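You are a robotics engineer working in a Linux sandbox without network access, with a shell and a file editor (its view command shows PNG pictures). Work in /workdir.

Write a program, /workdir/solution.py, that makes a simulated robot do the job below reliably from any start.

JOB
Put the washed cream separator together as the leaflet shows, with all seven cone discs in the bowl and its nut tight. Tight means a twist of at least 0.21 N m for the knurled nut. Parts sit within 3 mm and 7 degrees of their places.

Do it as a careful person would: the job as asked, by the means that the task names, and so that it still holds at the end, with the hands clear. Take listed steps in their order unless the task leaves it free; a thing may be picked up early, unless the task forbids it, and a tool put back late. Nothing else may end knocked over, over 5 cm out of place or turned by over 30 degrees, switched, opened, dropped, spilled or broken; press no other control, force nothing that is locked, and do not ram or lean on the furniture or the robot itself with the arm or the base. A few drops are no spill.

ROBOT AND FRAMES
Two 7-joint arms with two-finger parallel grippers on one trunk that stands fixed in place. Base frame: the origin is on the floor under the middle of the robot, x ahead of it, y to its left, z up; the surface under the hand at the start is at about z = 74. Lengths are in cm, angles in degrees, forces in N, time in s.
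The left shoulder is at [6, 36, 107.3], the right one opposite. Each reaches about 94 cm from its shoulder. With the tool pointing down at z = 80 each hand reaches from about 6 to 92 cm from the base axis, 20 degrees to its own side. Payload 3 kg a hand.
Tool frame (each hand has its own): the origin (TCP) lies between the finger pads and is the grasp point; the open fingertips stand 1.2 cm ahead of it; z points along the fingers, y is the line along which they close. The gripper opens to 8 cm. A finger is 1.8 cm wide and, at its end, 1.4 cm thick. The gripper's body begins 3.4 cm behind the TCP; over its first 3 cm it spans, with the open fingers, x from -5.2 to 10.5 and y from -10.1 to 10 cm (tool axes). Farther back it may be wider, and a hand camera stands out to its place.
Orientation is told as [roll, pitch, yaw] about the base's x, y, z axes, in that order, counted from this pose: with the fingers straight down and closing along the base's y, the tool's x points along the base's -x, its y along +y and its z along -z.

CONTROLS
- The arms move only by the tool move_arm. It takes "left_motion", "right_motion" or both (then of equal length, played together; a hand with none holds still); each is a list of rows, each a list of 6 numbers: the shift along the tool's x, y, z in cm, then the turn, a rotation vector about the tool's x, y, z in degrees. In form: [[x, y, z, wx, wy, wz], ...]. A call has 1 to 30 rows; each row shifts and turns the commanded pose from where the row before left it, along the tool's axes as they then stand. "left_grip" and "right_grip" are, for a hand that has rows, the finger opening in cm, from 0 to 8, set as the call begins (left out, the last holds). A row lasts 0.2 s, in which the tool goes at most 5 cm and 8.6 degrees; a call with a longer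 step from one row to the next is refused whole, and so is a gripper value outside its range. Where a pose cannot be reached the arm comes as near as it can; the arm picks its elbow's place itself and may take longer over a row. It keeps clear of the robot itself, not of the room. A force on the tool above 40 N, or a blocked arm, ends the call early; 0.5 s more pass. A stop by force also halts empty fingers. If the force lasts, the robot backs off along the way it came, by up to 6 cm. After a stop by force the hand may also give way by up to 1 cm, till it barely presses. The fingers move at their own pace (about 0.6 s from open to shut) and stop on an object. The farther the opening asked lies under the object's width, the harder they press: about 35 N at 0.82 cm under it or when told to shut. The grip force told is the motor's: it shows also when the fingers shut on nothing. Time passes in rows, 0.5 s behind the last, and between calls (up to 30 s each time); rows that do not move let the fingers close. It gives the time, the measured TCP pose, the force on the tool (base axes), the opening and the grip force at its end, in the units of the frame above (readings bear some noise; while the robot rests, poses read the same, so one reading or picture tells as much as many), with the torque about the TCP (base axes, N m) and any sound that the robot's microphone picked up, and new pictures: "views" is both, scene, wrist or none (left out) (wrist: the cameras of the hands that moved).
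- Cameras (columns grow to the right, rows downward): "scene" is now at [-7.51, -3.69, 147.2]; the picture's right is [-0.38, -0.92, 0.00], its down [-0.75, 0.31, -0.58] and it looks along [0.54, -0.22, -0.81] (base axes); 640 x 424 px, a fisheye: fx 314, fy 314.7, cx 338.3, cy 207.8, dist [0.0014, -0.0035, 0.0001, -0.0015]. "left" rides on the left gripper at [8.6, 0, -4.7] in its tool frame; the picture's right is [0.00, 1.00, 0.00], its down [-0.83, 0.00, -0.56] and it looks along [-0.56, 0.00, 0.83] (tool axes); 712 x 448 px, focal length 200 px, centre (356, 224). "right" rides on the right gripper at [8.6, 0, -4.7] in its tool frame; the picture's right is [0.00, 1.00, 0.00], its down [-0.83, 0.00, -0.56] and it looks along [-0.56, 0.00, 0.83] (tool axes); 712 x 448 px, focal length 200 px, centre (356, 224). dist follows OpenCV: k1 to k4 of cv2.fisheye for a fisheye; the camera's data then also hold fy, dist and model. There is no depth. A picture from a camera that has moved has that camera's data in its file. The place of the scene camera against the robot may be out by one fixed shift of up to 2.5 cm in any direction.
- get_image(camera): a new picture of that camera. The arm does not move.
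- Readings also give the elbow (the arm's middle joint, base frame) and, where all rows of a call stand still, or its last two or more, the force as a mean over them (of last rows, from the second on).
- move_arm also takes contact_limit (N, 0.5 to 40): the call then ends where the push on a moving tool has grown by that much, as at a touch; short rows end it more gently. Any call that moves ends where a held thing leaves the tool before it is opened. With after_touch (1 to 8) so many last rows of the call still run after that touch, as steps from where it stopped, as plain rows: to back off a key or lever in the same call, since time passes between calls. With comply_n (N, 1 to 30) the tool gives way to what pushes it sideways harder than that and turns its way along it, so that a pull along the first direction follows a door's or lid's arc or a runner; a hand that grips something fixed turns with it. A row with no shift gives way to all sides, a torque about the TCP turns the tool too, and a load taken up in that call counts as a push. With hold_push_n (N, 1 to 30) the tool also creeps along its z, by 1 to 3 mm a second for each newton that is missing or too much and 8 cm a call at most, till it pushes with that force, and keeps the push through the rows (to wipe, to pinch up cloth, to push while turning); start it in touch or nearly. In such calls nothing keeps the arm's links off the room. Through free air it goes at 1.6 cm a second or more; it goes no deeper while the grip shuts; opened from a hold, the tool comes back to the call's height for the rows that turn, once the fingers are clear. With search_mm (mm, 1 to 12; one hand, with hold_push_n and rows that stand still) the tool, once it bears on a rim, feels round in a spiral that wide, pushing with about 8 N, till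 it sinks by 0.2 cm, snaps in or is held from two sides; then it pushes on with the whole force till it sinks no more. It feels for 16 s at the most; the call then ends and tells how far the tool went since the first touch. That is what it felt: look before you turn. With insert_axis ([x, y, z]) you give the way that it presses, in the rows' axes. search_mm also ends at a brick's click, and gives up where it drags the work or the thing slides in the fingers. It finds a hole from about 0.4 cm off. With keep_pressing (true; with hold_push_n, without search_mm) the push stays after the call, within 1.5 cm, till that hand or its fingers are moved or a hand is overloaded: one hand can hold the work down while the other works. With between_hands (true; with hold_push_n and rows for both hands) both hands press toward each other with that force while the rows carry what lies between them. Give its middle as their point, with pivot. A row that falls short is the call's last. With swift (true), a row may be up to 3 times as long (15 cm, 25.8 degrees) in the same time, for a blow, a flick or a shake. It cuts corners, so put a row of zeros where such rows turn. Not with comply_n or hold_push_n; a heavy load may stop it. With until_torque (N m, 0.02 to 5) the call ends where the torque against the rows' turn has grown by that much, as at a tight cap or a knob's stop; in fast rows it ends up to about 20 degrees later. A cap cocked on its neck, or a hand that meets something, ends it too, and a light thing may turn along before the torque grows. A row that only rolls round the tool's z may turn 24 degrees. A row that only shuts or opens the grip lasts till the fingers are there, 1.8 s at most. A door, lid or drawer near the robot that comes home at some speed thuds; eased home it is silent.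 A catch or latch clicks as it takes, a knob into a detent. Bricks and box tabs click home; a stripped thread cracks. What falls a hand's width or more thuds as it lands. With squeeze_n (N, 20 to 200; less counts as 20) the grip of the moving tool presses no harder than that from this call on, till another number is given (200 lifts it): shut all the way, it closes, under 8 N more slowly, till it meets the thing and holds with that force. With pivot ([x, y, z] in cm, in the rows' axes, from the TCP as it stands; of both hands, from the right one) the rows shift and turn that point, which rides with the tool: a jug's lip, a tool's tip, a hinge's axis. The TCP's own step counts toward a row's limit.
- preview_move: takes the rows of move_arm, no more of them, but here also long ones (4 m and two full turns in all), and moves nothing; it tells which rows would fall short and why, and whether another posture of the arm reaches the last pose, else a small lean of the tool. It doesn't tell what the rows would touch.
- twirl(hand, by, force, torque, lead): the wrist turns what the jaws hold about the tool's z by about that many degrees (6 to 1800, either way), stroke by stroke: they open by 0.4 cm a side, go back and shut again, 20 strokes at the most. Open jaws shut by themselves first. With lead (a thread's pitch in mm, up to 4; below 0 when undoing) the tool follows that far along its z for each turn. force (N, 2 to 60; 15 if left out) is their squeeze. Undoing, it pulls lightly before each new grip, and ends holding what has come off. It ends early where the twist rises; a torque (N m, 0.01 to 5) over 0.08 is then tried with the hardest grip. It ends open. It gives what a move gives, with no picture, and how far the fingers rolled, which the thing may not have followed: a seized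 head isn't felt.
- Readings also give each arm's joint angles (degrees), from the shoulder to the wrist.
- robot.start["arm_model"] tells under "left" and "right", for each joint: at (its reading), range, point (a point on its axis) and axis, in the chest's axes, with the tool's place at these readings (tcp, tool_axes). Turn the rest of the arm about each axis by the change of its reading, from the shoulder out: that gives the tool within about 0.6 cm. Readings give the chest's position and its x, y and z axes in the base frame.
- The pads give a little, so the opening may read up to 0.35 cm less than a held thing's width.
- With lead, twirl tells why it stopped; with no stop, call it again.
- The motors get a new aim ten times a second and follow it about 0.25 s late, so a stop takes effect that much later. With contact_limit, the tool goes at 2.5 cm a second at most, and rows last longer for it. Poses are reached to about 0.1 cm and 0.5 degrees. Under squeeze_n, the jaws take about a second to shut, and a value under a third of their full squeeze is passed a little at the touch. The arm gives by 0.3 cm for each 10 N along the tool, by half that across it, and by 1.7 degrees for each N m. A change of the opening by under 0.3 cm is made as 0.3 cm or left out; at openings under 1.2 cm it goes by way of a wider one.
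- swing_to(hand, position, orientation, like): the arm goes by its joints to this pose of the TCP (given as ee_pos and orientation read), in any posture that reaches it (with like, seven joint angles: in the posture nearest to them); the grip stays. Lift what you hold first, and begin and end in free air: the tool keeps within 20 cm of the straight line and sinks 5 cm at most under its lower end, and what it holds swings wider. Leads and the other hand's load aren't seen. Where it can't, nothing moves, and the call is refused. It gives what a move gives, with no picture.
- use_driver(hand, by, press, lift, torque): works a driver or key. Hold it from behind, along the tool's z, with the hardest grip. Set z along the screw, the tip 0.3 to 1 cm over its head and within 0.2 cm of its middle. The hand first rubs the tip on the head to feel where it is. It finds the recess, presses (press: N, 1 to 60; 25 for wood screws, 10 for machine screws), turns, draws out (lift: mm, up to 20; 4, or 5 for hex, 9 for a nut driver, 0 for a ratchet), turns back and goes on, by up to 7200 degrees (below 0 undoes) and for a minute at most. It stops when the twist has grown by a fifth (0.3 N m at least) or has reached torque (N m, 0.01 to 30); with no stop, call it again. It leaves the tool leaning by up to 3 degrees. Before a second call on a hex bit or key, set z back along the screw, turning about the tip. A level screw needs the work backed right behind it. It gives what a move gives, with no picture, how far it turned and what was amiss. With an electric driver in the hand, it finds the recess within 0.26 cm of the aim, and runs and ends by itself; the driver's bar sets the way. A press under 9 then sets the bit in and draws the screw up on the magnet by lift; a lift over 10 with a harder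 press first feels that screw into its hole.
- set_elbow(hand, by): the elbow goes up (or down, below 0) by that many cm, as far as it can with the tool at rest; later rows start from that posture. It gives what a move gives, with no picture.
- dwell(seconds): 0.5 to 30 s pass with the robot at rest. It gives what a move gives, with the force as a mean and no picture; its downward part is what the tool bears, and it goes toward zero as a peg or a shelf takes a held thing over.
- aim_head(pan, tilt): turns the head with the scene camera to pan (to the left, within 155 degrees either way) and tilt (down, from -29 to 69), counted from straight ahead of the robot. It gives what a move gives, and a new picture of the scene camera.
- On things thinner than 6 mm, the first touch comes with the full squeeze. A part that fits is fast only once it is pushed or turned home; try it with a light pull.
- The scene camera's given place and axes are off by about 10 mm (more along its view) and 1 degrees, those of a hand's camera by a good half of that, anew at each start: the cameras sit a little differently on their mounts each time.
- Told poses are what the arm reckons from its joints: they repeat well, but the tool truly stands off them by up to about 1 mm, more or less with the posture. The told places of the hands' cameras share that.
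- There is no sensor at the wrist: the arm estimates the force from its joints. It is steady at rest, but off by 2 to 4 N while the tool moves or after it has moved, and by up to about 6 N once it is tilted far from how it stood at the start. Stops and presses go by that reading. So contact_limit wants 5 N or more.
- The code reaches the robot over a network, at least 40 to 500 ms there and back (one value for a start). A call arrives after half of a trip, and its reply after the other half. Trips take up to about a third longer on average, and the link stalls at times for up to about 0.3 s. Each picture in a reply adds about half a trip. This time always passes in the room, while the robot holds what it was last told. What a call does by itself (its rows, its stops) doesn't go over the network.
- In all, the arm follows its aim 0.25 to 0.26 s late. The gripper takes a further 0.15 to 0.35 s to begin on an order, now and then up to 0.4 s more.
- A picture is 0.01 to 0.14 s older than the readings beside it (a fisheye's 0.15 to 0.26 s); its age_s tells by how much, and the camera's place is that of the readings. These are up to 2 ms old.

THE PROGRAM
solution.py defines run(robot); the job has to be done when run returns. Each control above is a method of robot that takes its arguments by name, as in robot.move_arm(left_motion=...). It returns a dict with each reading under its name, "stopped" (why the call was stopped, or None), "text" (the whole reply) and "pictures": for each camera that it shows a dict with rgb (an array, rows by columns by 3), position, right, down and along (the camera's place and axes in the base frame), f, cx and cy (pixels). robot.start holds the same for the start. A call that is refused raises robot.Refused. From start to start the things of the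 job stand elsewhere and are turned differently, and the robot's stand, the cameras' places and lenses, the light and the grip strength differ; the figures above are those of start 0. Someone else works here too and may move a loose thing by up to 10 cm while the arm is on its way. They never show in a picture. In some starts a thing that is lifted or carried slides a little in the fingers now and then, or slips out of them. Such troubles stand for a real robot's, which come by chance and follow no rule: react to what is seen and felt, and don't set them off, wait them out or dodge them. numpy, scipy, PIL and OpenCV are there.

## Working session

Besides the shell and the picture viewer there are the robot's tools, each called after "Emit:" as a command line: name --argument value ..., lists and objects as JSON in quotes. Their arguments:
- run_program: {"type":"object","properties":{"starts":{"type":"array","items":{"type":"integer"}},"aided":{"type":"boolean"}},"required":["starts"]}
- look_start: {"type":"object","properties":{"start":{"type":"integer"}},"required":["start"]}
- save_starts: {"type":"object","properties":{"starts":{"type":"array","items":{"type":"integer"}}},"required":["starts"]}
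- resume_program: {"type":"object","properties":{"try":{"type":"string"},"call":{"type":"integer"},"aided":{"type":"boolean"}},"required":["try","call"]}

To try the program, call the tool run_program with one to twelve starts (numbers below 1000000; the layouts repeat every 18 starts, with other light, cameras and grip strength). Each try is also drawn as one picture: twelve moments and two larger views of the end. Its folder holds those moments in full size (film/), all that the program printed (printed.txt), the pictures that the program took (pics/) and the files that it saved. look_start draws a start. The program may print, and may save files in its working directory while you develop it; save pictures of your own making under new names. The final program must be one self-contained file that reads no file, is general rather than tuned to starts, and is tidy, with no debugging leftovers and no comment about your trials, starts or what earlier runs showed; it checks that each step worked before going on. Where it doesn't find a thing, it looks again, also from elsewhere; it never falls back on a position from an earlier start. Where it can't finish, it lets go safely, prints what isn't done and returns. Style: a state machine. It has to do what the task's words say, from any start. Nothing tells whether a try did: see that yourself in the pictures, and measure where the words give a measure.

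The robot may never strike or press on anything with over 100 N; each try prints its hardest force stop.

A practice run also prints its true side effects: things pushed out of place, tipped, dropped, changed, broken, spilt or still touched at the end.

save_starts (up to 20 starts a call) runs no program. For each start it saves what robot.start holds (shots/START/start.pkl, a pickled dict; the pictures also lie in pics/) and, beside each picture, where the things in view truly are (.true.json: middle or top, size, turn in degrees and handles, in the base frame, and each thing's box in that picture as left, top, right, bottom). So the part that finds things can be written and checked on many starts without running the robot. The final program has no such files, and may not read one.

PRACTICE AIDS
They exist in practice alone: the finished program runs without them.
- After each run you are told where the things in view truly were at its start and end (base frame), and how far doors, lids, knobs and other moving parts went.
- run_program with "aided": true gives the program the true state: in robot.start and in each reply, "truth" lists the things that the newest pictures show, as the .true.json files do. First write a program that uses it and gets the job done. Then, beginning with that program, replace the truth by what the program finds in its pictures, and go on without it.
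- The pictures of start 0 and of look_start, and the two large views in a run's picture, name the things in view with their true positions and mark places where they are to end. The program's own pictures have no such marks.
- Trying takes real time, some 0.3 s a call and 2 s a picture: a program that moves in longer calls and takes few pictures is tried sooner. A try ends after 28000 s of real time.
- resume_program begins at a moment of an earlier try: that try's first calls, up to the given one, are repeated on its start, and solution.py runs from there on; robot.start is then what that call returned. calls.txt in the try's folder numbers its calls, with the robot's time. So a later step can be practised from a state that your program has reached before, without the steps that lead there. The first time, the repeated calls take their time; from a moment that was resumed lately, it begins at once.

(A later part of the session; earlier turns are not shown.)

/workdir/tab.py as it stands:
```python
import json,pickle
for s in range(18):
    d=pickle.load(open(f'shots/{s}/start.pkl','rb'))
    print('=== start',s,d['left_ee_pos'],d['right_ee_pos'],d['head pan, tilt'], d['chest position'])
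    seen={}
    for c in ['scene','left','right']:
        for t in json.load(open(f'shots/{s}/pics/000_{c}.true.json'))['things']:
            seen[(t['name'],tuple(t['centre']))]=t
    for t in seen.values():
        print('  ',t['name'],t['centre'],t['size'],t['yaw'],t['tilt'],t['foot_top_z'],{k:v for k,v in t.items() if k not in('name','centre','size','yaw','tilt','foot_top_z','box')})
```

View /workdir/pics/scenes0.png

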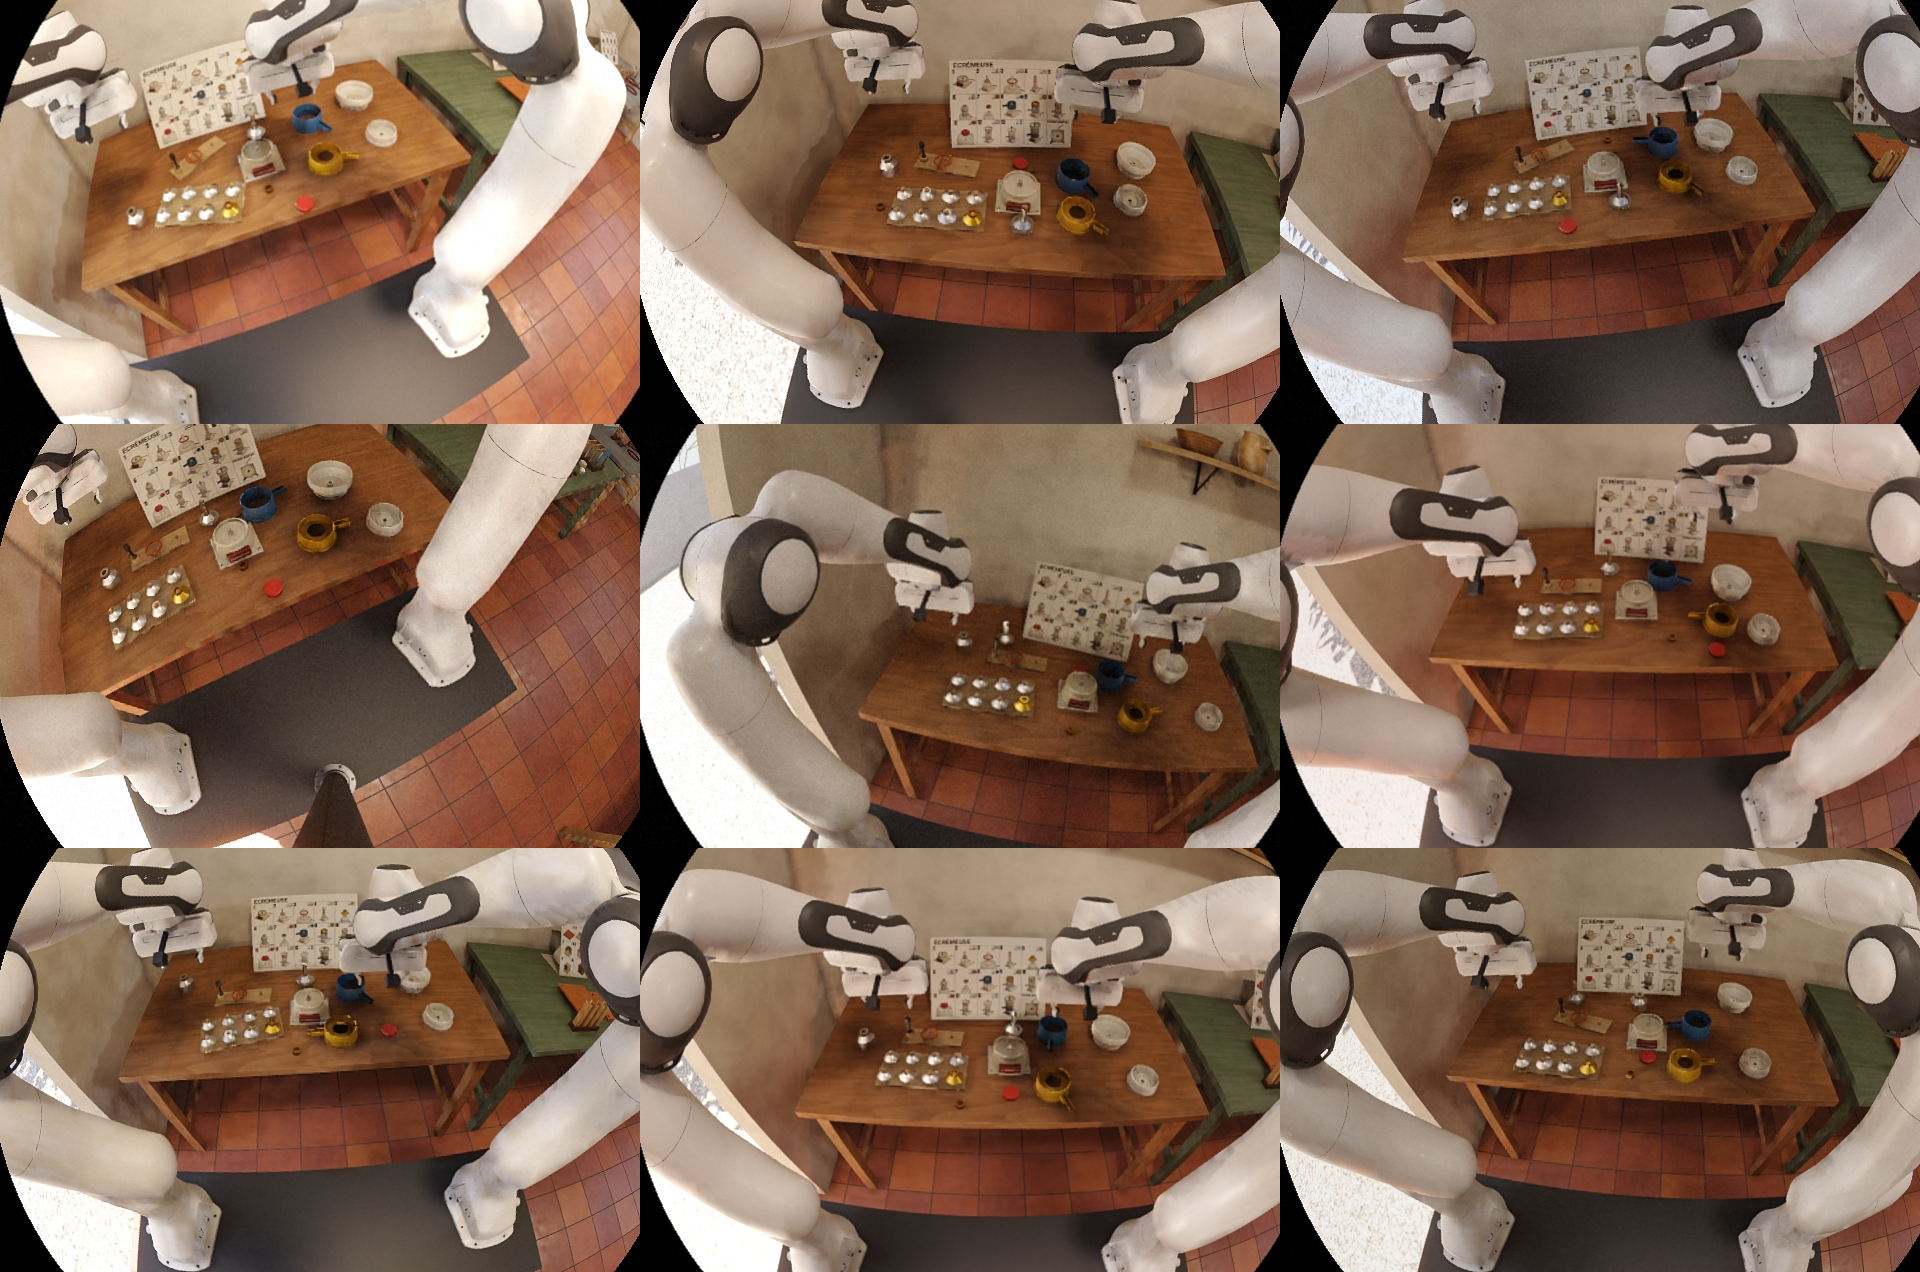

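View /workdir/pics/scenes1.png

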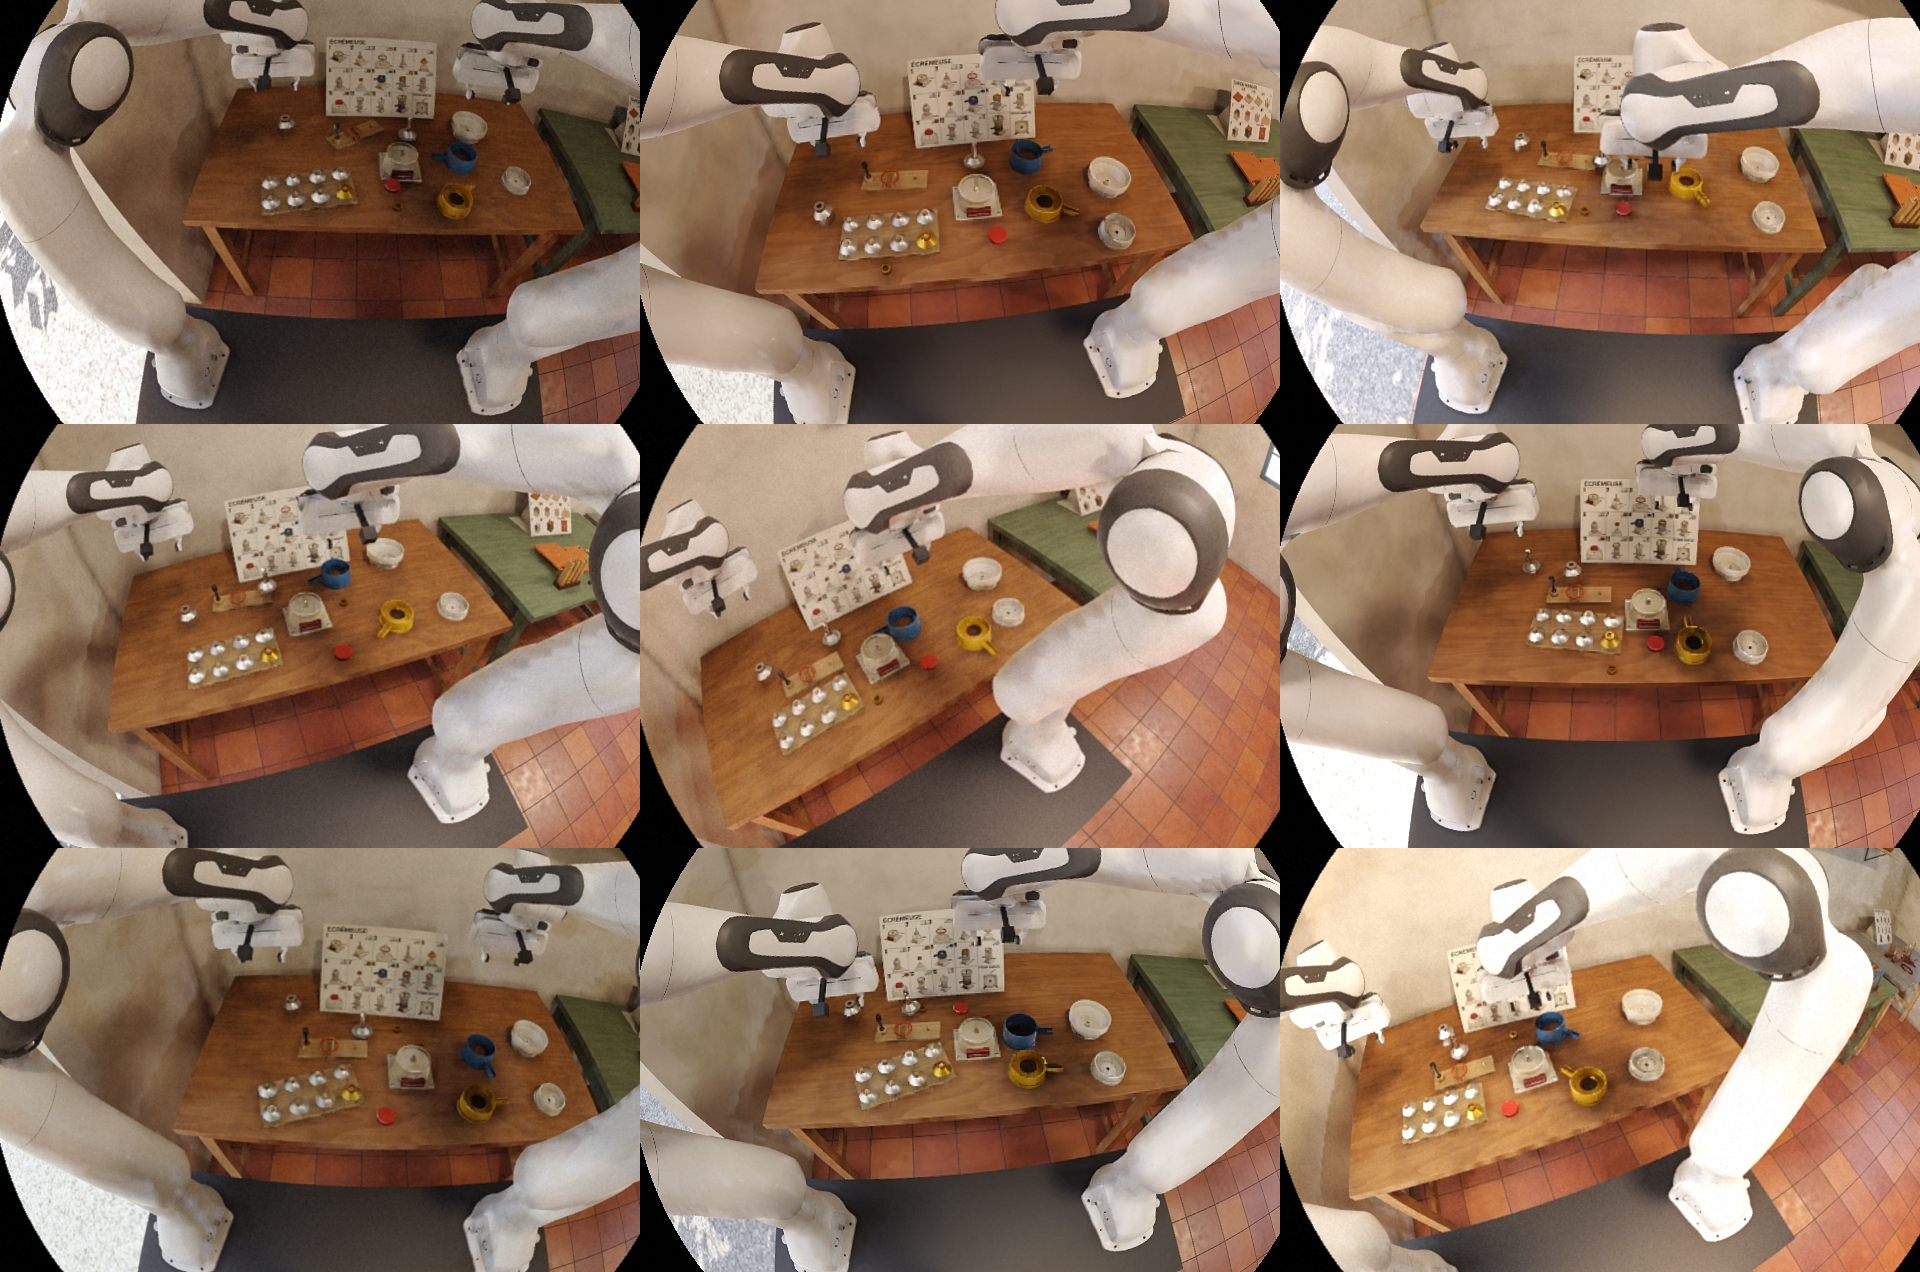

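```bash
cd /workdir; python3 tab.py | grep -v "cone disc" | awk '{ if ($1=="===") print; else print }' | sed -e 's/\[[0-9.]*, [0-9.]*, [0-9.]*\] \(-\?[0-9.]*\) 0 \[.*/yaw \1/' | tail -n +71 | paste -sd' ' | sed 's/===/\n===/g; s/  */ /g'; python3 tab.py | awk '{print $1,$2}' | sort | uniq -c | head -40
```

```text
=== start 7 [56.12, 23.89, 103.76] [55.66, -21.12, 102.18] [1.5, 44.5] [-0.01, -0.01, 107.32] bowl base [80.1, -9.1, 78.6] yaw -82.0 rubber ring [76.3, 20.0, 76.1] yaw -96.0 necked disc [56.6, 9.5, 77.4] yaw -92.0 bowl hood [73.1, 42.2, 77.0] yaw -158.0 milk spout [75.9, -22.3, 76.8] yaw 168.0 cream spout [52.5, -20.6, 76.2] yaw -156.0 float chamber [56.6, -50.8, 75.7] yaw 160.0 float [52.2, -7.1, 74.8] yaw -9.0 milk vat [77.1, -43.8, 77.1] yaw -86.0 
=== start 8 [52.54, 35.26, 107.5] [66.02, -20.04, 110.67] [5.8, 46.5] [-0.01, -0.02, 107.31] bowl base [89.7, 26.2, 78.6] yaw 70.0 rubber ring [77.3, 22.7, 76.1] yaw -106.0 necked disc [54.0, 15.3, 77.4] yaw -92.0 bowl hood [87.5, 1.6, 77.0] yaw -84.0 milk spout [75.9, -16.6, 76.8] yaw 95.0 cream spout [58.4, -16.5, 76.2] yaw -76.0 float chamber [61.1, -38.5, 75.7] yaw -9.0 float [61.0, -2.4, 74.8] yaw -133.0 milk vat [93.9, -36.2, 77.1] yaw 162.0 
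=== start 9 [63.17, 19.01, 105.5] [54.63, -31.9, 111.18] [1.4, 53.3] [-0.0, -0.01, 107.3] bowl base [81.3, -21.2, 78.6] yaw -37.0 rubber ring [80.3, -1.8, 76.1] yaw -55.0 necked disc [52.8, 0.6, 77.4] yaw -79.0 bowl hood [83.1, 22.2, 77.0] yaw 96.0 milk spout [69.4, -36.1, 76.8] yaw 91.0 cream spout [52.8, -34.5, 76.2] yaw -48.0 float chamber [61.8, -58.8, 75.7] yaw -145.0 float [57.2, -13.8, 74.8] yaw 5.0 milk vat [85.7, -45.7, 77.1] yaw -16.0 
=== start 10 [48.68, 23.96, 102.66] [49.68, -17.3, 111.72] [-7.2, 53.2] [0.02, 0.01, 107.32] bowl base [66.6, -8.2, 78.6] yaw -89.0 rubber ring [62.3, 18.6, 76.1] yaw -95.0 necked disc [38.4, 7.7, 77.4] yaw -90.0 bowl hood [50.5, 38.7, 77.0] yaw 66.0 milk spout [66.1, -27.3, 76.8] yaw -70.0 cream spout [45.3, -28.2, 76.2] yaw -116.0 float chamber [34.7, -45.5, 75.7] yaw -4.0 float [38.5, -11.1, 74.8] yaw 87.0 milk vat [52.9, -49.1, 77.1] yaw 152.0 
=== start 11 [52.13, 42.82, 100.94] [40.82, -4.44, 105.14] [4.0, 50.9] [-0.01, 0.0, 107.28] bowl base [74.5, 10.5, 78.7] [6.6, 6.6, 9.2] -148.0 4 [73.7, 83.6] {} rubber ring [74.7, 23.8, 76.1] yaw -95.0 necked disc [51.2, 21.5, 77.4] yaw -98.0 bowl hood [82.5, 41.9, 77.0] yaw 151.0 milk spout [83.4, -5.0, 76.8] yaw 85.0 cream spout [62.7, -19.2, 76.2] yaw -144.0 float chamber [52.7, -44.0, 75.7] yaw 124.0 float [53.8, 1.8, 74.8] yaw 15.0 milk vat [74.7, -45.2, 77.1] yaw -168.0 
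=== start 12 [65.26, 18.63, 106.69] [46.77, -24.86, 110.3] [-18.3, 49.9] [0.01, 0.01, 107.31] bowl base [77.7, -7.2, 79.6] yaw -24.0 rubber ring [75.5, 3.3, 76.1] yaw -96.0 necked disc [48.7, -3.1, 77.4] yaw -88.0 bowl hood [71.8, 20.9, 77.0] yaw -173.0 milk spout [75.7, -28.8, 76.8] yaw 100.0 cream spout [50.1, -41.5, 76.2] yaw 127.0 float chamber [50.6, -64.6, 75.7] yaw -6.0 float [44.3, -23.3, 74.8] yaw -4.0 milk vat [81.5, -52.6, 77.1] yaw -148.0 
=== start 13 [62.35, 14.0, 108.31] [44.04, -27.69, 109.14] [-37.7, 49.2] [-0.0, -0.02, 107.3] bowl base [69.0, -6.3, 78.6] yaw -28.0 rubber ring [59.2, 6.0, 76.1] yaw -91.0 necked disc [42.2, -2.4, 77.4] yaw -89.0 bowl hood [68.2, 19.9, 77.0] yaw -77.0 milk spout [58.4, -26.4, 76.8] yaw 81.0 cream spout [39.1, -44.9, 76.2] yaw -178.0 float chamber [42.4, -59.7, 75.7] yaw 118.0 float [41.3, -28.0, 74.8] yaw -143.0 milk vat [61.6, -63.5, 77.1] yaw -179.0 
=== start 14 [50.12, 23.99, 110.04] [65.02, -17.42, 107.49] [-0.8, 52.6] [0.02, -0.01, 107.29] bowl base [78.0, 28.1, 78.6] yaw -117.0 rubber ring [64.0, 10.7, 76.1] yaw -90.0 necked disc [44.7, -0.8, 77.4] yaw -96.0 bowl hood [72.9, 12.4, 77.0] yaw 87.0 milk spout [68.2, -24.5, 76.8] yaw 6.0 cream spout [45.8, -24.4, 76.2] yaw 2.0 float chamber [42.8, -42.7, 75.7] yaw 89.0 float [44.5, -13.8, 74.8] yaw 163.0 milk vat [77.8, -44.3, 77.1] yaw -80.0 
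=== start 15 [54.53, 22.07, 109.99] [58.59, -36.23, 110.49] [2.1, 49.1] [0.0, -0.01, 107.29] bowl base [66.3, -2.8, 78.6] yaw 75.0 rubber ring [58.9, 7.4, 76.1] yaw -90.0 necked disc [41.6, 0.3, 77.4] yaw -70.0 bowl hood [76.5, 21.4, 77.0] yaw 67.0 milk spout [55.6, -40.8, 76.8] yaw -165.0 cream spout [39.1, -37.6, 76.2] yaw -86.0 float chamber [40.4, -62.3, 75.7] yaw 76.0 float [35.4, -9.0, 74.8] yaw 130.0 milk vat [64.1, -61.8, 77.1] yaw -22.0 
=== start 16 [46.7, 24.67, 103.2] [56.15, -12.09, 109.98] [-7.1, 51.3] [0.01, -0.02, 107.3] bowl base [73.6, 13.8, 78.7] [6.6, 6.6, 9.2] -7.0 6 [73.7, 83.7] {} rubber ring [62.9, 15.5, 76.1] yaw -93.0 necked disc [45.9, 3.7, 77.4] yaw -72.0 bowl hood [73.6, 34.1, 77.0] yaw -141.0 milk spout [57.0, -23.2, 76.8] yaw -94.0 cream spout [43.5, -22.7, 76.2] yaw -95.0 float chamber [41.4, -45.2, 75.7] yaw 150.0 float [71.1, -3.6, 74.8] yaw -20.0 milk vat [59.4, -44.5, 77.1] yaw -81.0 
=== start 17 [54.95, 32.78, 104.26] [52.2, -11.0, 102.84] [-23.3, 48.2] [-0.0, 0.01, 107.3] bowl base [73.8, 15.2, 78.6] yaw 95.0 rubber ring [64.0, 15.7, 76.1] yaw -90.0 necked disc [47.0, 12.5, 77.4] yaw -92.0 bowl hood [83.3, 19.6, 77.0] yaw 56.0 milk spout [68.2, -19.0, 76.8] yaw -135.0 cream spout [45.4, -19.6, 76.2] yaw 27.0 float chamber [44.3, -39.9, 75.7] yaw -129.0 float [44.9, 2.3, 74.8] yaw -100.0 milk vat [66.8, -49.5, 77.1] yaw 65.0
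     18 === start
     18 bowl base
     18 bowl hood
    126 cone disc
     18 cream spout
      1 float [32.0,
      1 float [35.4,
      1 float [38.5,
      1 float [41.3,
      1 float [44.3,
      1 float [44.5,
      1 float [44.6,
      1 float [44.9,
      2 float [47.8,
      1 float [52.2,
      1 float [53.8,
      1 float [57.2,
      1 float [59.5,
      1 float [61.0,
      1 float [69.7,
      1 float [71.1,
      1 float [78.0,
     18 float chamber
     18 milk spout
     18 milk vat
     18 necked disc
     18 rubber ring
```

```bash
mkdir -p /workdir/dev; cd /workdir; cat > dev/lib0.py <<'E'
import numpy as np, cv2, time, pickle
from scipy.spatial.transform import Rotation as Rot
R0=np.diag([-1.,1.,-1.])
def rpy(r=0,p=0,y=0): return Rot.from_euler('xyz',[r,p,y],degrees=True).as_matrix()@R0
CAM=np.array([8.6,0,-4.7])
class Bot:
    def __init__(s,robot):
        s.r=robot; s.last=robot.start
    def pose(s,h):
        return np.array(s.last[h+'_ee_pos'],float), rpy(*s.last[h+'_orientation'])
    def rows(s,p0,Ra,p1,Rb,step=4.0,turn=8.0):
        rv=Rot.from_matrix(Ra.T@Rb).as_rotvec()
        n=int(max(1,np.ceil(np.linalg.norm(p1-p0)/step),np.ceil(np.degrees(np.linalg.norm(rv))/turn)))
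        out=[];R=Ra
        for i in range(n):
            out.append([float(v) for v in np.r_[R.T@(p1-p0)/n,np.degrees(rv)/n]])
            R=R@Rot.from_rotvec(rv/n).as_matrix()
        return out
    def call(s,h,rows,grip=None,**k):
        k[h+'_motion']=rows
        if grip is not None:k[h+'_grip']=grip
        s.last=s.r.move_arm(**k); return s.last
    def go(s,h,p,R=None,grip=None,step=4.0,**k):
        p0,Ra=s.pose(h); p=np.array(p,float)
        if R is None:R=Ra
        rows=s.rows(p0,Ra,p,R,step)
        for i in range(0,len(rows),30):
            s.call(h,rows[i:i+30],grip,**k)
            if s.last['stopped']: print('STOP',s.last['stopped']);break
        p1,R1=s.pose(h)
        print('go',h,np.round(p,2),'err',np.round(p1-p,2),np.round(np.degrees(Rot.from_matrix(R1@R.T).as_rotvec()),2),'F',s.last[h+'_ft_force'],'w',s.last[h+'_gripper_width'],s.last[h+'_gripper_force'],'t',s.last['t'])
        return s.last
    def cam(s,h,c,R):
        s.go(h,np.array(c,float)-R@CAM,R)
        return s.r.get_image(camera=h)
E
cat > dev/tour.py <<'E'
def run(robot):
    b=Bot(robot)
    R=rpy(0,-41,0)
    b.go('right',[50,-40,105])
    for z,x in ((104,79),(95,77),(88,75)):
        for y in (22,8,-6):
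            r=b.cam('left',[x,y,z],R)
    print(r.keys()); print(r['text'])
    print(b.last['text'])
E
cat dev/lib0.py dev/tour.py > solution.py
```

```text
(no output)
```

Emit:
run_program --starts '[0]' --aided true

```text
start 0: the program ran to its end; ended at 24 s after 19 calls; force stops 0; side effects: none; picture: runs/003_start0/film.png
truly, at the start (base frame, cm): bowl base middle [80.5, -8.8, 78.6], turned 111.0 degrees; rubber ring middle [77.5, 14.2, 76.1], turned -61.0 degrees; cone disc middle [64.1, 23.9, 77.0], turned -108.0 degrees; cone disc middle [61.8, 17.0, 77.0], turned -108.0 degrees; cone disc middle [59.5, 10.2, 77.0], turned -108.0 degrees; cone disc middle [57.3, 3.4, 77.0], turned -108.0 degrees; cone disc middle [56.8, 26.3, 77.0], turned -108.0 degrees; cone disc middle [54.6, 19.4, 77.0], turned -108.0 degrees; cone disc middle [52.3, 12.6, 77.0], turned -108.0 degrees; necked disc middle [50.1, 5.7, 77.4], turned -108.0 degrees; bowl hood middle [59.2, 36.0, 77.0], turned 12.0 degrees; milk spout middle [76.2, -28.6, 76.8], turned -152.0 degrees; cream spout middle [57.3, -28.6, 76.2], turned -104.0 degrees; float chamber middle [62.6, -48.4, 75.7], turned 15.0 degrees; float middle [44.6, -14.8, 74.8], turned -1.0 degrees; milk vat middle [83.7, -47.9, 77.1], turned -72.0 degrees
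truly, at the end (base frame, cm): bowl base middle [80.5, -8.8, 78.6], turned 111.0 degrees; rubber ring middle [77.5, 14.2, 76.1], turned -61.0 degrees; cone disc middle [64.1, 23.9, 77.0], turned -108.0 degrees; cone disc middle [61.8, 17.0, 77.0], turned -108.0 degrees; cone disc middle [59.5, 10.2, 77.0], turned -108.0 degrees; cone disc middle [57.3, 3.4, 77.0], turned -108.0 degrees; cone disc middle [56.8, 26.3, 77.0], turned -108.0 degrees; cone disc middle [54.6, 19.4, 77.0], turned -108.0 degrees; cone disc middle [52.3, 12.6, 77.0], turned -108.0 degrees; necked disc middle [50.1, 5.7, 77.4], turned -108.0 degrees; milk spout middle [76.2, -28.6, 76.8], turned -152.0 degrees; cream spout middle [57.3, -28.6, 76.2], turned -104.0 degrees; float chamber middle [62.6, -48.4, 75.7], turned 15.0 degrees; float middle [44.6, -14.8, 74.8], turned -1.0 degrees; milk vat middle [83.7, -47.9, 77.1], turned -72.0 degrees; vat stopper middle [74.2, 20.2, 78.9], turned -61.0 degrees
go right [ 50. -40. 105.] err [0.01 0.08 0.04] [0. 0. 0.] F [-0.3, 0.1, 1.0] w 8.0 0.1 t 2.6
go left [ 88.57  22.   106.09] err [ 0.01 -0.06  0.05] [ 0.08  0.2  -0.03] F [1.2, -2.8, 2.6] w 8.0 0.0 t 5.1
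go left [ 88.57   8.   106.09] err [0.04 0.1  0.07] [ 0.08 -0.1  -0.03] F [-1.1, -3.4, 0.5] w 8.0 0.0 t 7.7
go left [ 88.57  -6.   106.09] err [-0.15  4.32 -0.06] [-0.15 -0.3   0.07] F [-0.3, -3.5, 1.4] w 8.0 0.1 t 10.4
go left [86.57 22.   97.09] err [-0.01 -0.13  0.11] [-0.08 -0.2  -0.07] F [0.7, -4.0, -0.6] w 8.0 0.1 t 13.1
go left [86.57  8.   97.09] err [ 0.07  0.11 -0.05] [0.08 0.2  0.17] F [-0.9, -2.5, 0.1] w 8.0 0.1 t 15.0
go left [86.57 -6.   97.09] err [-0.02  0.06  0.15] [ 0.   0.1 -0.2] F [1.1, -2.3, 0.9] w 8.0 0.0 t 16.9
go left [84.57 22.   90.09] err [-0.02 -0.06 -0.14] [-0.15 -0.2   0.07] F [1.9, -2.9, 0.4] w 8.0 0.1 t 19.8
go left [84.57  8.   90.09] err [ 0.01 -0.08 -0.06] [0.15 0.5  0.23] F [0.8, -3.1, 0.6] w 8.0 0.0 t 21.6
go left [84.57 -6.   90.09] err [-0.04  0.    0.04] [ 0.15 -0.3  -0.17] F [-0.3, -3.2, 1.1] w 8.0 0.1 t 23.6
dict_keys(['stopped', 'text', 'taken', 'truth', 'pictures'])
taken
t: 23.6
left_ee_pos: [84.53, -6.0, 90.13]
left_orientation: [0.2, -41.3, -0.3]
left_ft_force: [-0.3, -3.2, 1.1]
left_wrist_torque: [0.27, 0.03, 0.32]
left_gripper_width: 8.0
left_gripper_force: 0.1
left_joint angles: [35.2, 66.9, -11.1, 50.9, -23.9, 29.3, 51.2]
left_elbow: [33.29, 18.69, 112.21]
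right_ee_pos: [50.01, -39.93, 105.01]
right_orientation: [0.0, 0.0, 0.0]
right_ft_force: [0.2, -1.0, 0.9]
right_wrist_torque: [-0.04, -0.01, 0.13]
right_gripper_width: 8.0
right_gripper_force: 0.1
right_joint angles: [1.2, -16.8, -6.0, 140.1, -2.1, 56.7, -3.4]
right_elbow: [4.7, -36.9, 139.89]
left joints allow a turn about the tool's z of: [270.0, -80.0]
chest position: [-0.0, -0.01, 107.3]
chest axes: [[1.0, -0.0002, 0.0], [0.0002, 1.0, 0.0001], [0.0, -0.0001, 1.0]]
head pan, tilt: [-22.5, 54.3]
```

```bash
cd /workdir; ls runs/003_start0 runs/003_start0/pics runs/003_start0/film; cat runs/003_start0/calls.txt | cut -c1-200 | head -5; cat > dev/mont.py <<'E'
import sys,cv2,numpy as np,glob,argparse,os
a=argparse.ArgumentParser();a.add_argument('files',nargs='+');a.add_argument('-c',type=int,default=2);a.add_argument('-r',action='store_true');a.add_argument('-s',type=float,default=1);a.add_argument('-o',default='pics/m.png');a.add_argument('--crop',type=int,nargs=4)
a=a.parse_args()
ims=[]
for f in a.files:
    im=cv2.imread(f)
    if a.crop: im=im[a.crop[1]:a.crop[3],a.crop[0]:a.crop[2]]
    if a.r: im=im[::-1,::-1]
    im=cv2.resize(np.ascontiguousarray(im),None,fx=a.s,fy=a.s,interpolation=cv2.INTER_CUBIC if a.s>1 else cv2.INTER_AREA)
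    cv2.putText(im,os.path.basename(f)[:-4],(3,12),0,0.45,(0,255,0),1)
    ims.append(im)
while len(ims)%a.c: ims.append(np.zeros_like(ims[0]))
cv2.imwrite(a.o,np.vstack([np.hstack(ims[i:i+a.c]) for i in range(0,len(ims),a.c)]))
E
python3 dev/mont.py runs/003_start0/pics/*left.png -c 3 -r -s 0.9
```

```text
runs/003_start0:
calls.txt
film
film.png
pics
printed.txt
solution.py

runs/003_start0/film:
00_0s.png
01_0s.png
02_5s.png
03_5s.png
04_10s.png
05_10s.png
06_17s.png
07_17s.png
08_24s.png
09_24s.png
10_24s.png
11_24s.png

runs/003_start0/pics:
000_left.json
000_left.png
000_right.json
000_right.png
000_scene.json
000_scene.png
004_left.json
004_left.png
006_left.json
006_left.png
009_left.json
009_left.png
011_left.json
011_left.png
013_left.json
013_left.png
016_left.json
016_left.png
018_left.json
018_left.png
020_left.json
020_left.png
023_left.json
023_left.png
1 2.6 s move_arm
2 5.1 s move_arm
3 5.3 s get_image
4 7.7 s move_arm
5 8.0 s get_image
```

View /workdir/pics/m.png

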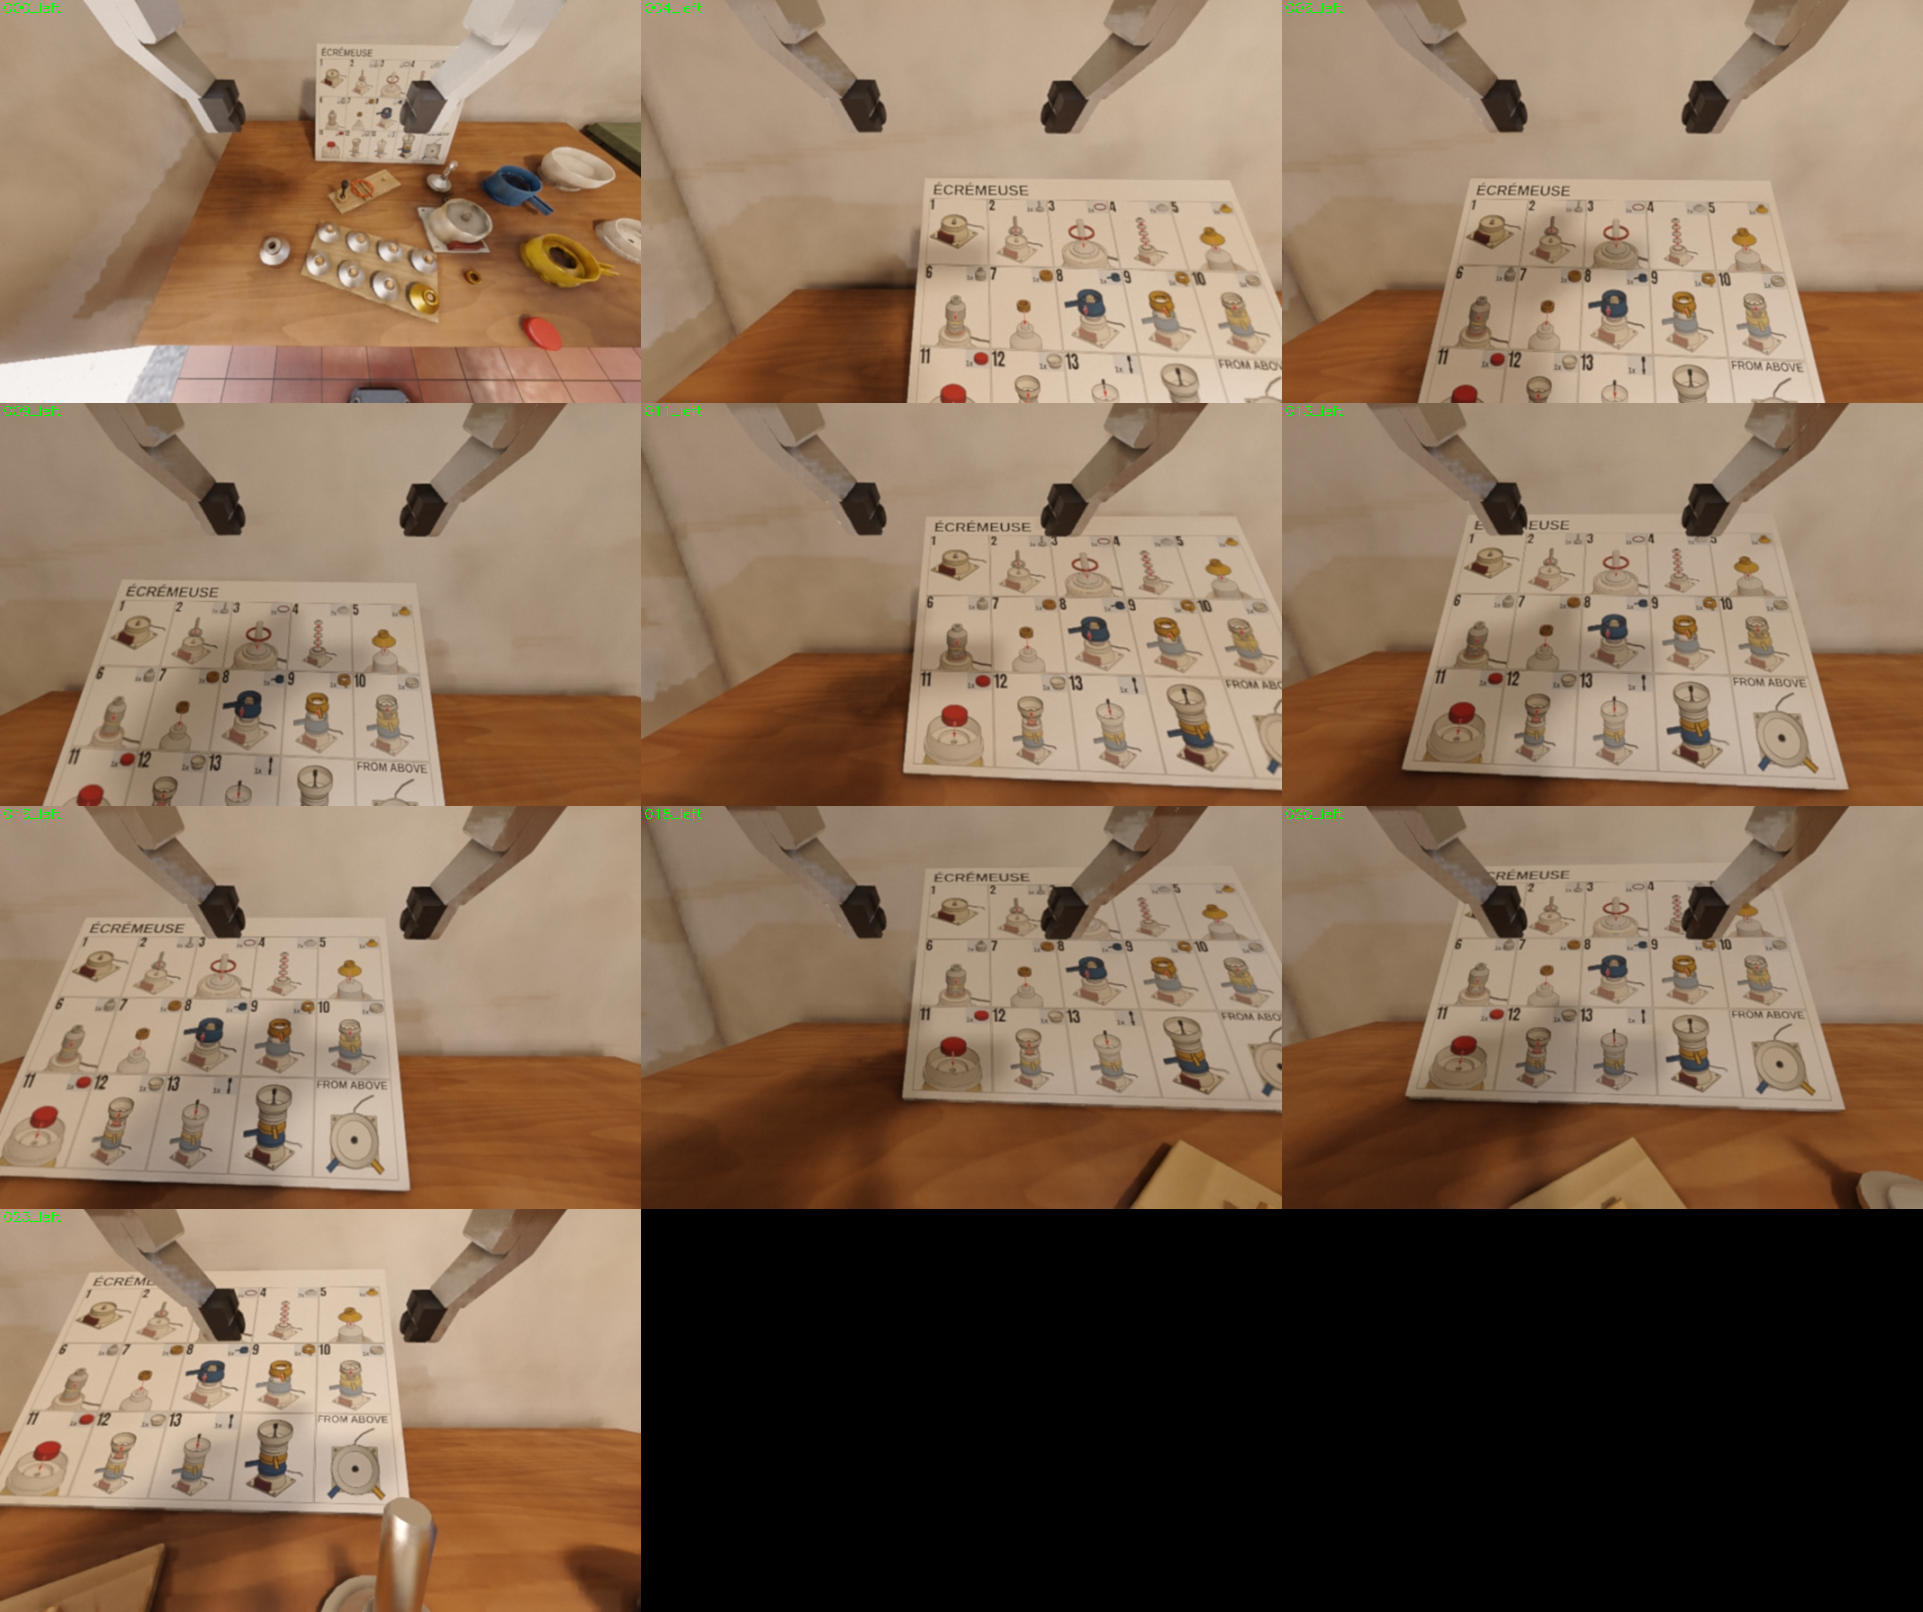

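```bash
cd /workdir; cat > dev/tour.py <<'E'
def run(robot):
    b=Bot(robot)
    print(robot.start['truth'])
    b.go('left',[45,50,110])
    R=rpy(0,-28,8)
    for (x,y,z) in ((72,-16,85.5),(70,-3,85.5),(74,-14,93),(71,8,94),(77,-10,100),(74,10,100)):
        b.go('right',b.pose('right')[0]+[-3,0,3])
        r=b.cam('right',[x,y,z],R)
    b.go('right',[60,0,105],rpy())
    R=rpy(0,34,0)
    seen={}
    for (x,y,z) in ((56.5,-3,95),(45.5,-3.4,97),(45.5,10.3,91),(53,17.6,91),(67.6,22.8,92),(69.7,-2.1,95),(62.7,-20.6,94),(48.4,-20.9,93),(57.7,-37.7,92),(74,-42.3,95)):
        b.go('right',b.pose('right')[0]+[0,0,6])
        b.go('right',np.array([x,y,z+6])-R@CAM,R)
        r=b.cam('right',[x,y,z],R)
        for t in r['truth']['things'] if isinstance(r['truth'],dict) and 'things' in r['truth'] else []: seen[t['name']]=t
    print(r['truth']); print(seen)
E
cat dev/lib0.py dev/tour.py | sed "s/^        print('go'/        if np.abs(p1-p).max()>0.3: print('go'/" > solution.py
```

```text
(no output)
```

Emit:
run_program --starts '[1]' --aided true

```text
start 1: the program ran to its end; ended at 65 s after 60 calls; force stops 0; side effects: none; picture: runs/004_start1/film.png
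truly, at the start (base frame, cm): bowl base middle [45.5, -3.4, 78.6], turned 160.0 degrees; rubber ring middle [67.6, 22.8, 76.1], turned -99.0 degrees; cone disc middle [52.8, 32.0, 77.0], turned -89.0 degrees; cone disc middle [52.9, 24.8, 77.0], turned -89.0 degrees; cone disc middle [53.0, 17.6, 77.0], turned -89.0 degrees; cone disc middle [53.1, 10.4, 77.0], turned -89.0 degrees; cone disc middle [45.2, 31.9, 77.0], turned -89.0 degrees; cone disc middle [45.3, 24.7, 77.0], turned -89.0 degrees; cone disc middle [45.4, 17.5, 77.0], turned -89.0 degrees; necked disc middle [45.5, 10.3, 77.4], turned -89.0 degrees; bowl hood middle [63.7, 40.6, 77.0], turned -91.0 degrees; milk spout middle [62.7, -20.6, 76.8], turned -139.0 degrees; cream spout middle [48.4, -20.9, 76.2], turned -123.0 degrees; float chamber middle [57.7, -37.7, 75.7], turned 90.0 degrees; float middle [69.7, -2.1, 74.8], turned 68.0 degrees; milk vat middle [74.0, -42.3, 77.1], turned -112.0 degrees
truly, at the end (base frame, cm): bowl base middle [45.5, -3.4, 78.6], turned 160.0 degrees; rubber ring middle [67.6, 22.8, 76.1], turned -99.0 degrees; cone disc middle [52.8, 32.0, 77.0], turned -89.0 degrees; cone disc middle [52.9, 24.8, 77.0], turned -89.0 degrees; cone disc middle [53.0, 17.6, 77.0], turned -89.0 degrees; cone disc middle [53.1, 10.4, 77.0], turned -89.0 degrees; cone disc middle [45.2, 31.9, 77.0], turned -89.0 degrees; cone disc middle [45.3, 24.7, 77.0], turned -89.0 degrees; cone disc middle [45.4, 17.5, 77.0], turned -89.0 degrees; necked disc middle [45.5, 10.3, 77.4], turned -89.0 degrees; bowl hood middle [63.7, 40.6, 77.0], turned -91.0 degrees; milk spout middle [62.7, -20.6, 76.8], turned -139.0 degrees; cream spout middle [48.4, -20.9, 76.2], turned -123.0 degrees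; float chamber middle [57.7, -37.7, 75.7], turned 90.0 degrees; float middle [69.7, -2.1, 74.8], turned 68.0 degrees; milk vat middle [74.0, -42.3, 77.1], turned -112.0 degrees
 -0.37] F [1.5, 1.1, -0.2] w 8.01 0.0 t 47.7
go right [ 56.61  13.32 101.15] err [-0.2  -0.13 -3.98] [-0.42 -0.3  -0.02] F [2.1, 1.3, 1.2] w 8.01 0.1 t 49.0
go right [ 78.5  -42.3   92.29] err [-5.33  1.49 -0.93] [ 0.17 -0.2  -0.21] F [0.4, 1.0, 1.5] w 8.01 0.1 t 63.9
go right [ 78.5  -42.3   86.29] err [-5.21  1.43  4.73] [ 0.08 -0.1  -0.16] F [2.0, 0.0, 2.2] w 8.01 0.0 t 64.8
[{'name': 'bowl base', 'centre': [45.5, -3.4, 78.6], 'size': [6.6, 6.6, 9.2], 'yaw': 160.0, 'tilt': 0, 'foot_top_z': [74.0, 83.2]}, {'name': 'rubber ring', 'centre': [67.6, 22.8, 76.1], 'size': [6.0, 6.0, 0.5], 'yaw': -99.0, 'tilt': 0, 'foot_top_z': [75.9, 76.4]}, {'name': 'cone disc', 'centre': [52.8, 32.0, 77.0], 'size': [5.4, 5.4, 1.7], 'yaw': -89.0, 'tilt': 0, 'foot_top_z': [76.1, 77.8]}, {'name': 'cone disc', 'centre': [52.9, 24.8, 77.0], 'size': [5.4, 5.4, 1.7], 'yaw': -89.0, 'tilt': 0, 'foot_top_z': [76.1, 77.8]}, {'name': 'cone disc', 'centre': [53.0, 17.6, 77.0], 'size': [5.4, 5.4, 1.7], 'yaw': -89.0, 'tilt': 0, 'foot_top_z': [76.1, 77.8]}, {'name': 'cone disc', 'centre': [53.1, 10.4, 77.0], 'size': [5.4, 5.4, 1.7], 'yaw': -89.0, 'tilt': 0, 'foot_top_z': [76.1, 77.8]}, {'name': 'cone disc', 'centre': [45.2, 31.9, 77.0], 'size': [5.4, 5.4, 1.7], 'yaw': -89.0, 'tilt': 0, 'foot_top_z': [76.1, 77.8]}, {'name': 'cone disc', 'centre': [45.3, 24.7, 77.0], 'size': [5.4, 5.4, 1.7], 'yaw': -89.0, 'tilt': 0, 'foot_top_z': [76.1, 77.8]}, {'name': 'cone disc', 'centre': [45.4, 17.5, 77.0], 'size': [5.4, 5.4, 1.7], 'yaw': -89.0, 'tilt': 0, 'foot_top_z': [76.1, 77.8]}, {'name': 'necked disc', 'centre': [45.5, 10.3, 77.4], 'size':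 [5.4, 5.4, 2.6], 'yaw': -89.0, 'tilt': 0, 'foot_top_z': [76.1, 78.7]}, {'name': 'bowl hood', 'centre': [63.7, 40.6, 77.0], 'size': [6.4, 6.4, 6.1], 'yaw': -91.0, 'tilt': 0, 'foot_top_z': [74.0, 80.1]}, {'name': 'milk spout', 'centre': [62.7, -20.6, 76.8], 'size': [15.8, 10.8, 5.7], 'yaw': -139.0, 'tilt': 0, 'foot_top_z': [74.0, 79.7]}, {'name': 'cream spout', 'centre': [48.4, -20.9, 76.2], 'size': [15.8, 10.8, 4.4], 'yaw': -123.0, 'tilt': 0, 'foot_top_z': [74.0, 78.4]}, {'name': 'float chamber', 'centre': [57.7, -37.7, 75.7], 'size': [10.8, 10.8, 3.4], 'yaw': 90.0, 'tilt': 0, 'foot_top_z': [74.0, 77.4]}, {'name': 'float', 'centre': [69.7, -2.1, 74.8], 'size': [5.0, 5.0, 1.6], 'yaw': 68.0, 'tilt': 0, 'foot_top_z': [74.0, 75.6]}, {'name': 'milk vat', 'centre': [74.0, -42.3, 77.1], 'size': [13.8, 13.8, 6.2], 'yaw': -112.0, 'tilt': 0, 'foot_top_z': [74.0, 80.2]}]
{}
```

```bash
cd /workdir; F=($(ls runs/004_start1/pics/*right.png)); echo ${F[@]}; python3 dev/mont.py ${F[@]:1:6} -c 2 -r -s 1.3; python3 dev/mont.py ${F[@]:7:10} -c 4 -r -s 1.3 --crop 176 44 536 404 -o pics/m2.png
```

```text
runs/004_start1/pics/000_right.png runs/004_start1/pics/005_right.png runs/004_start1/pics/008_right.png runs/004_start1/pics/012_right.png runs/004_start1/pics/015_right.png runs/004_start1/pics/019_right.png runs/004_start1/pics/023_right.png runs/004_start1/pics/029_right.png runs/004_start1/pics/034_right.png runs/004_start1/pics/038_right.png runs/004_start1/pics/043_right.png runs/004_start1/pics/048_right.png runs/004_start1/pics/052_right.png runs/004_start1/pics/057_right.png runs/004_start1/pics/061_right.png runs/004_start1/pics/066_right.png runs/004_start1/pics/071_right.png
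```

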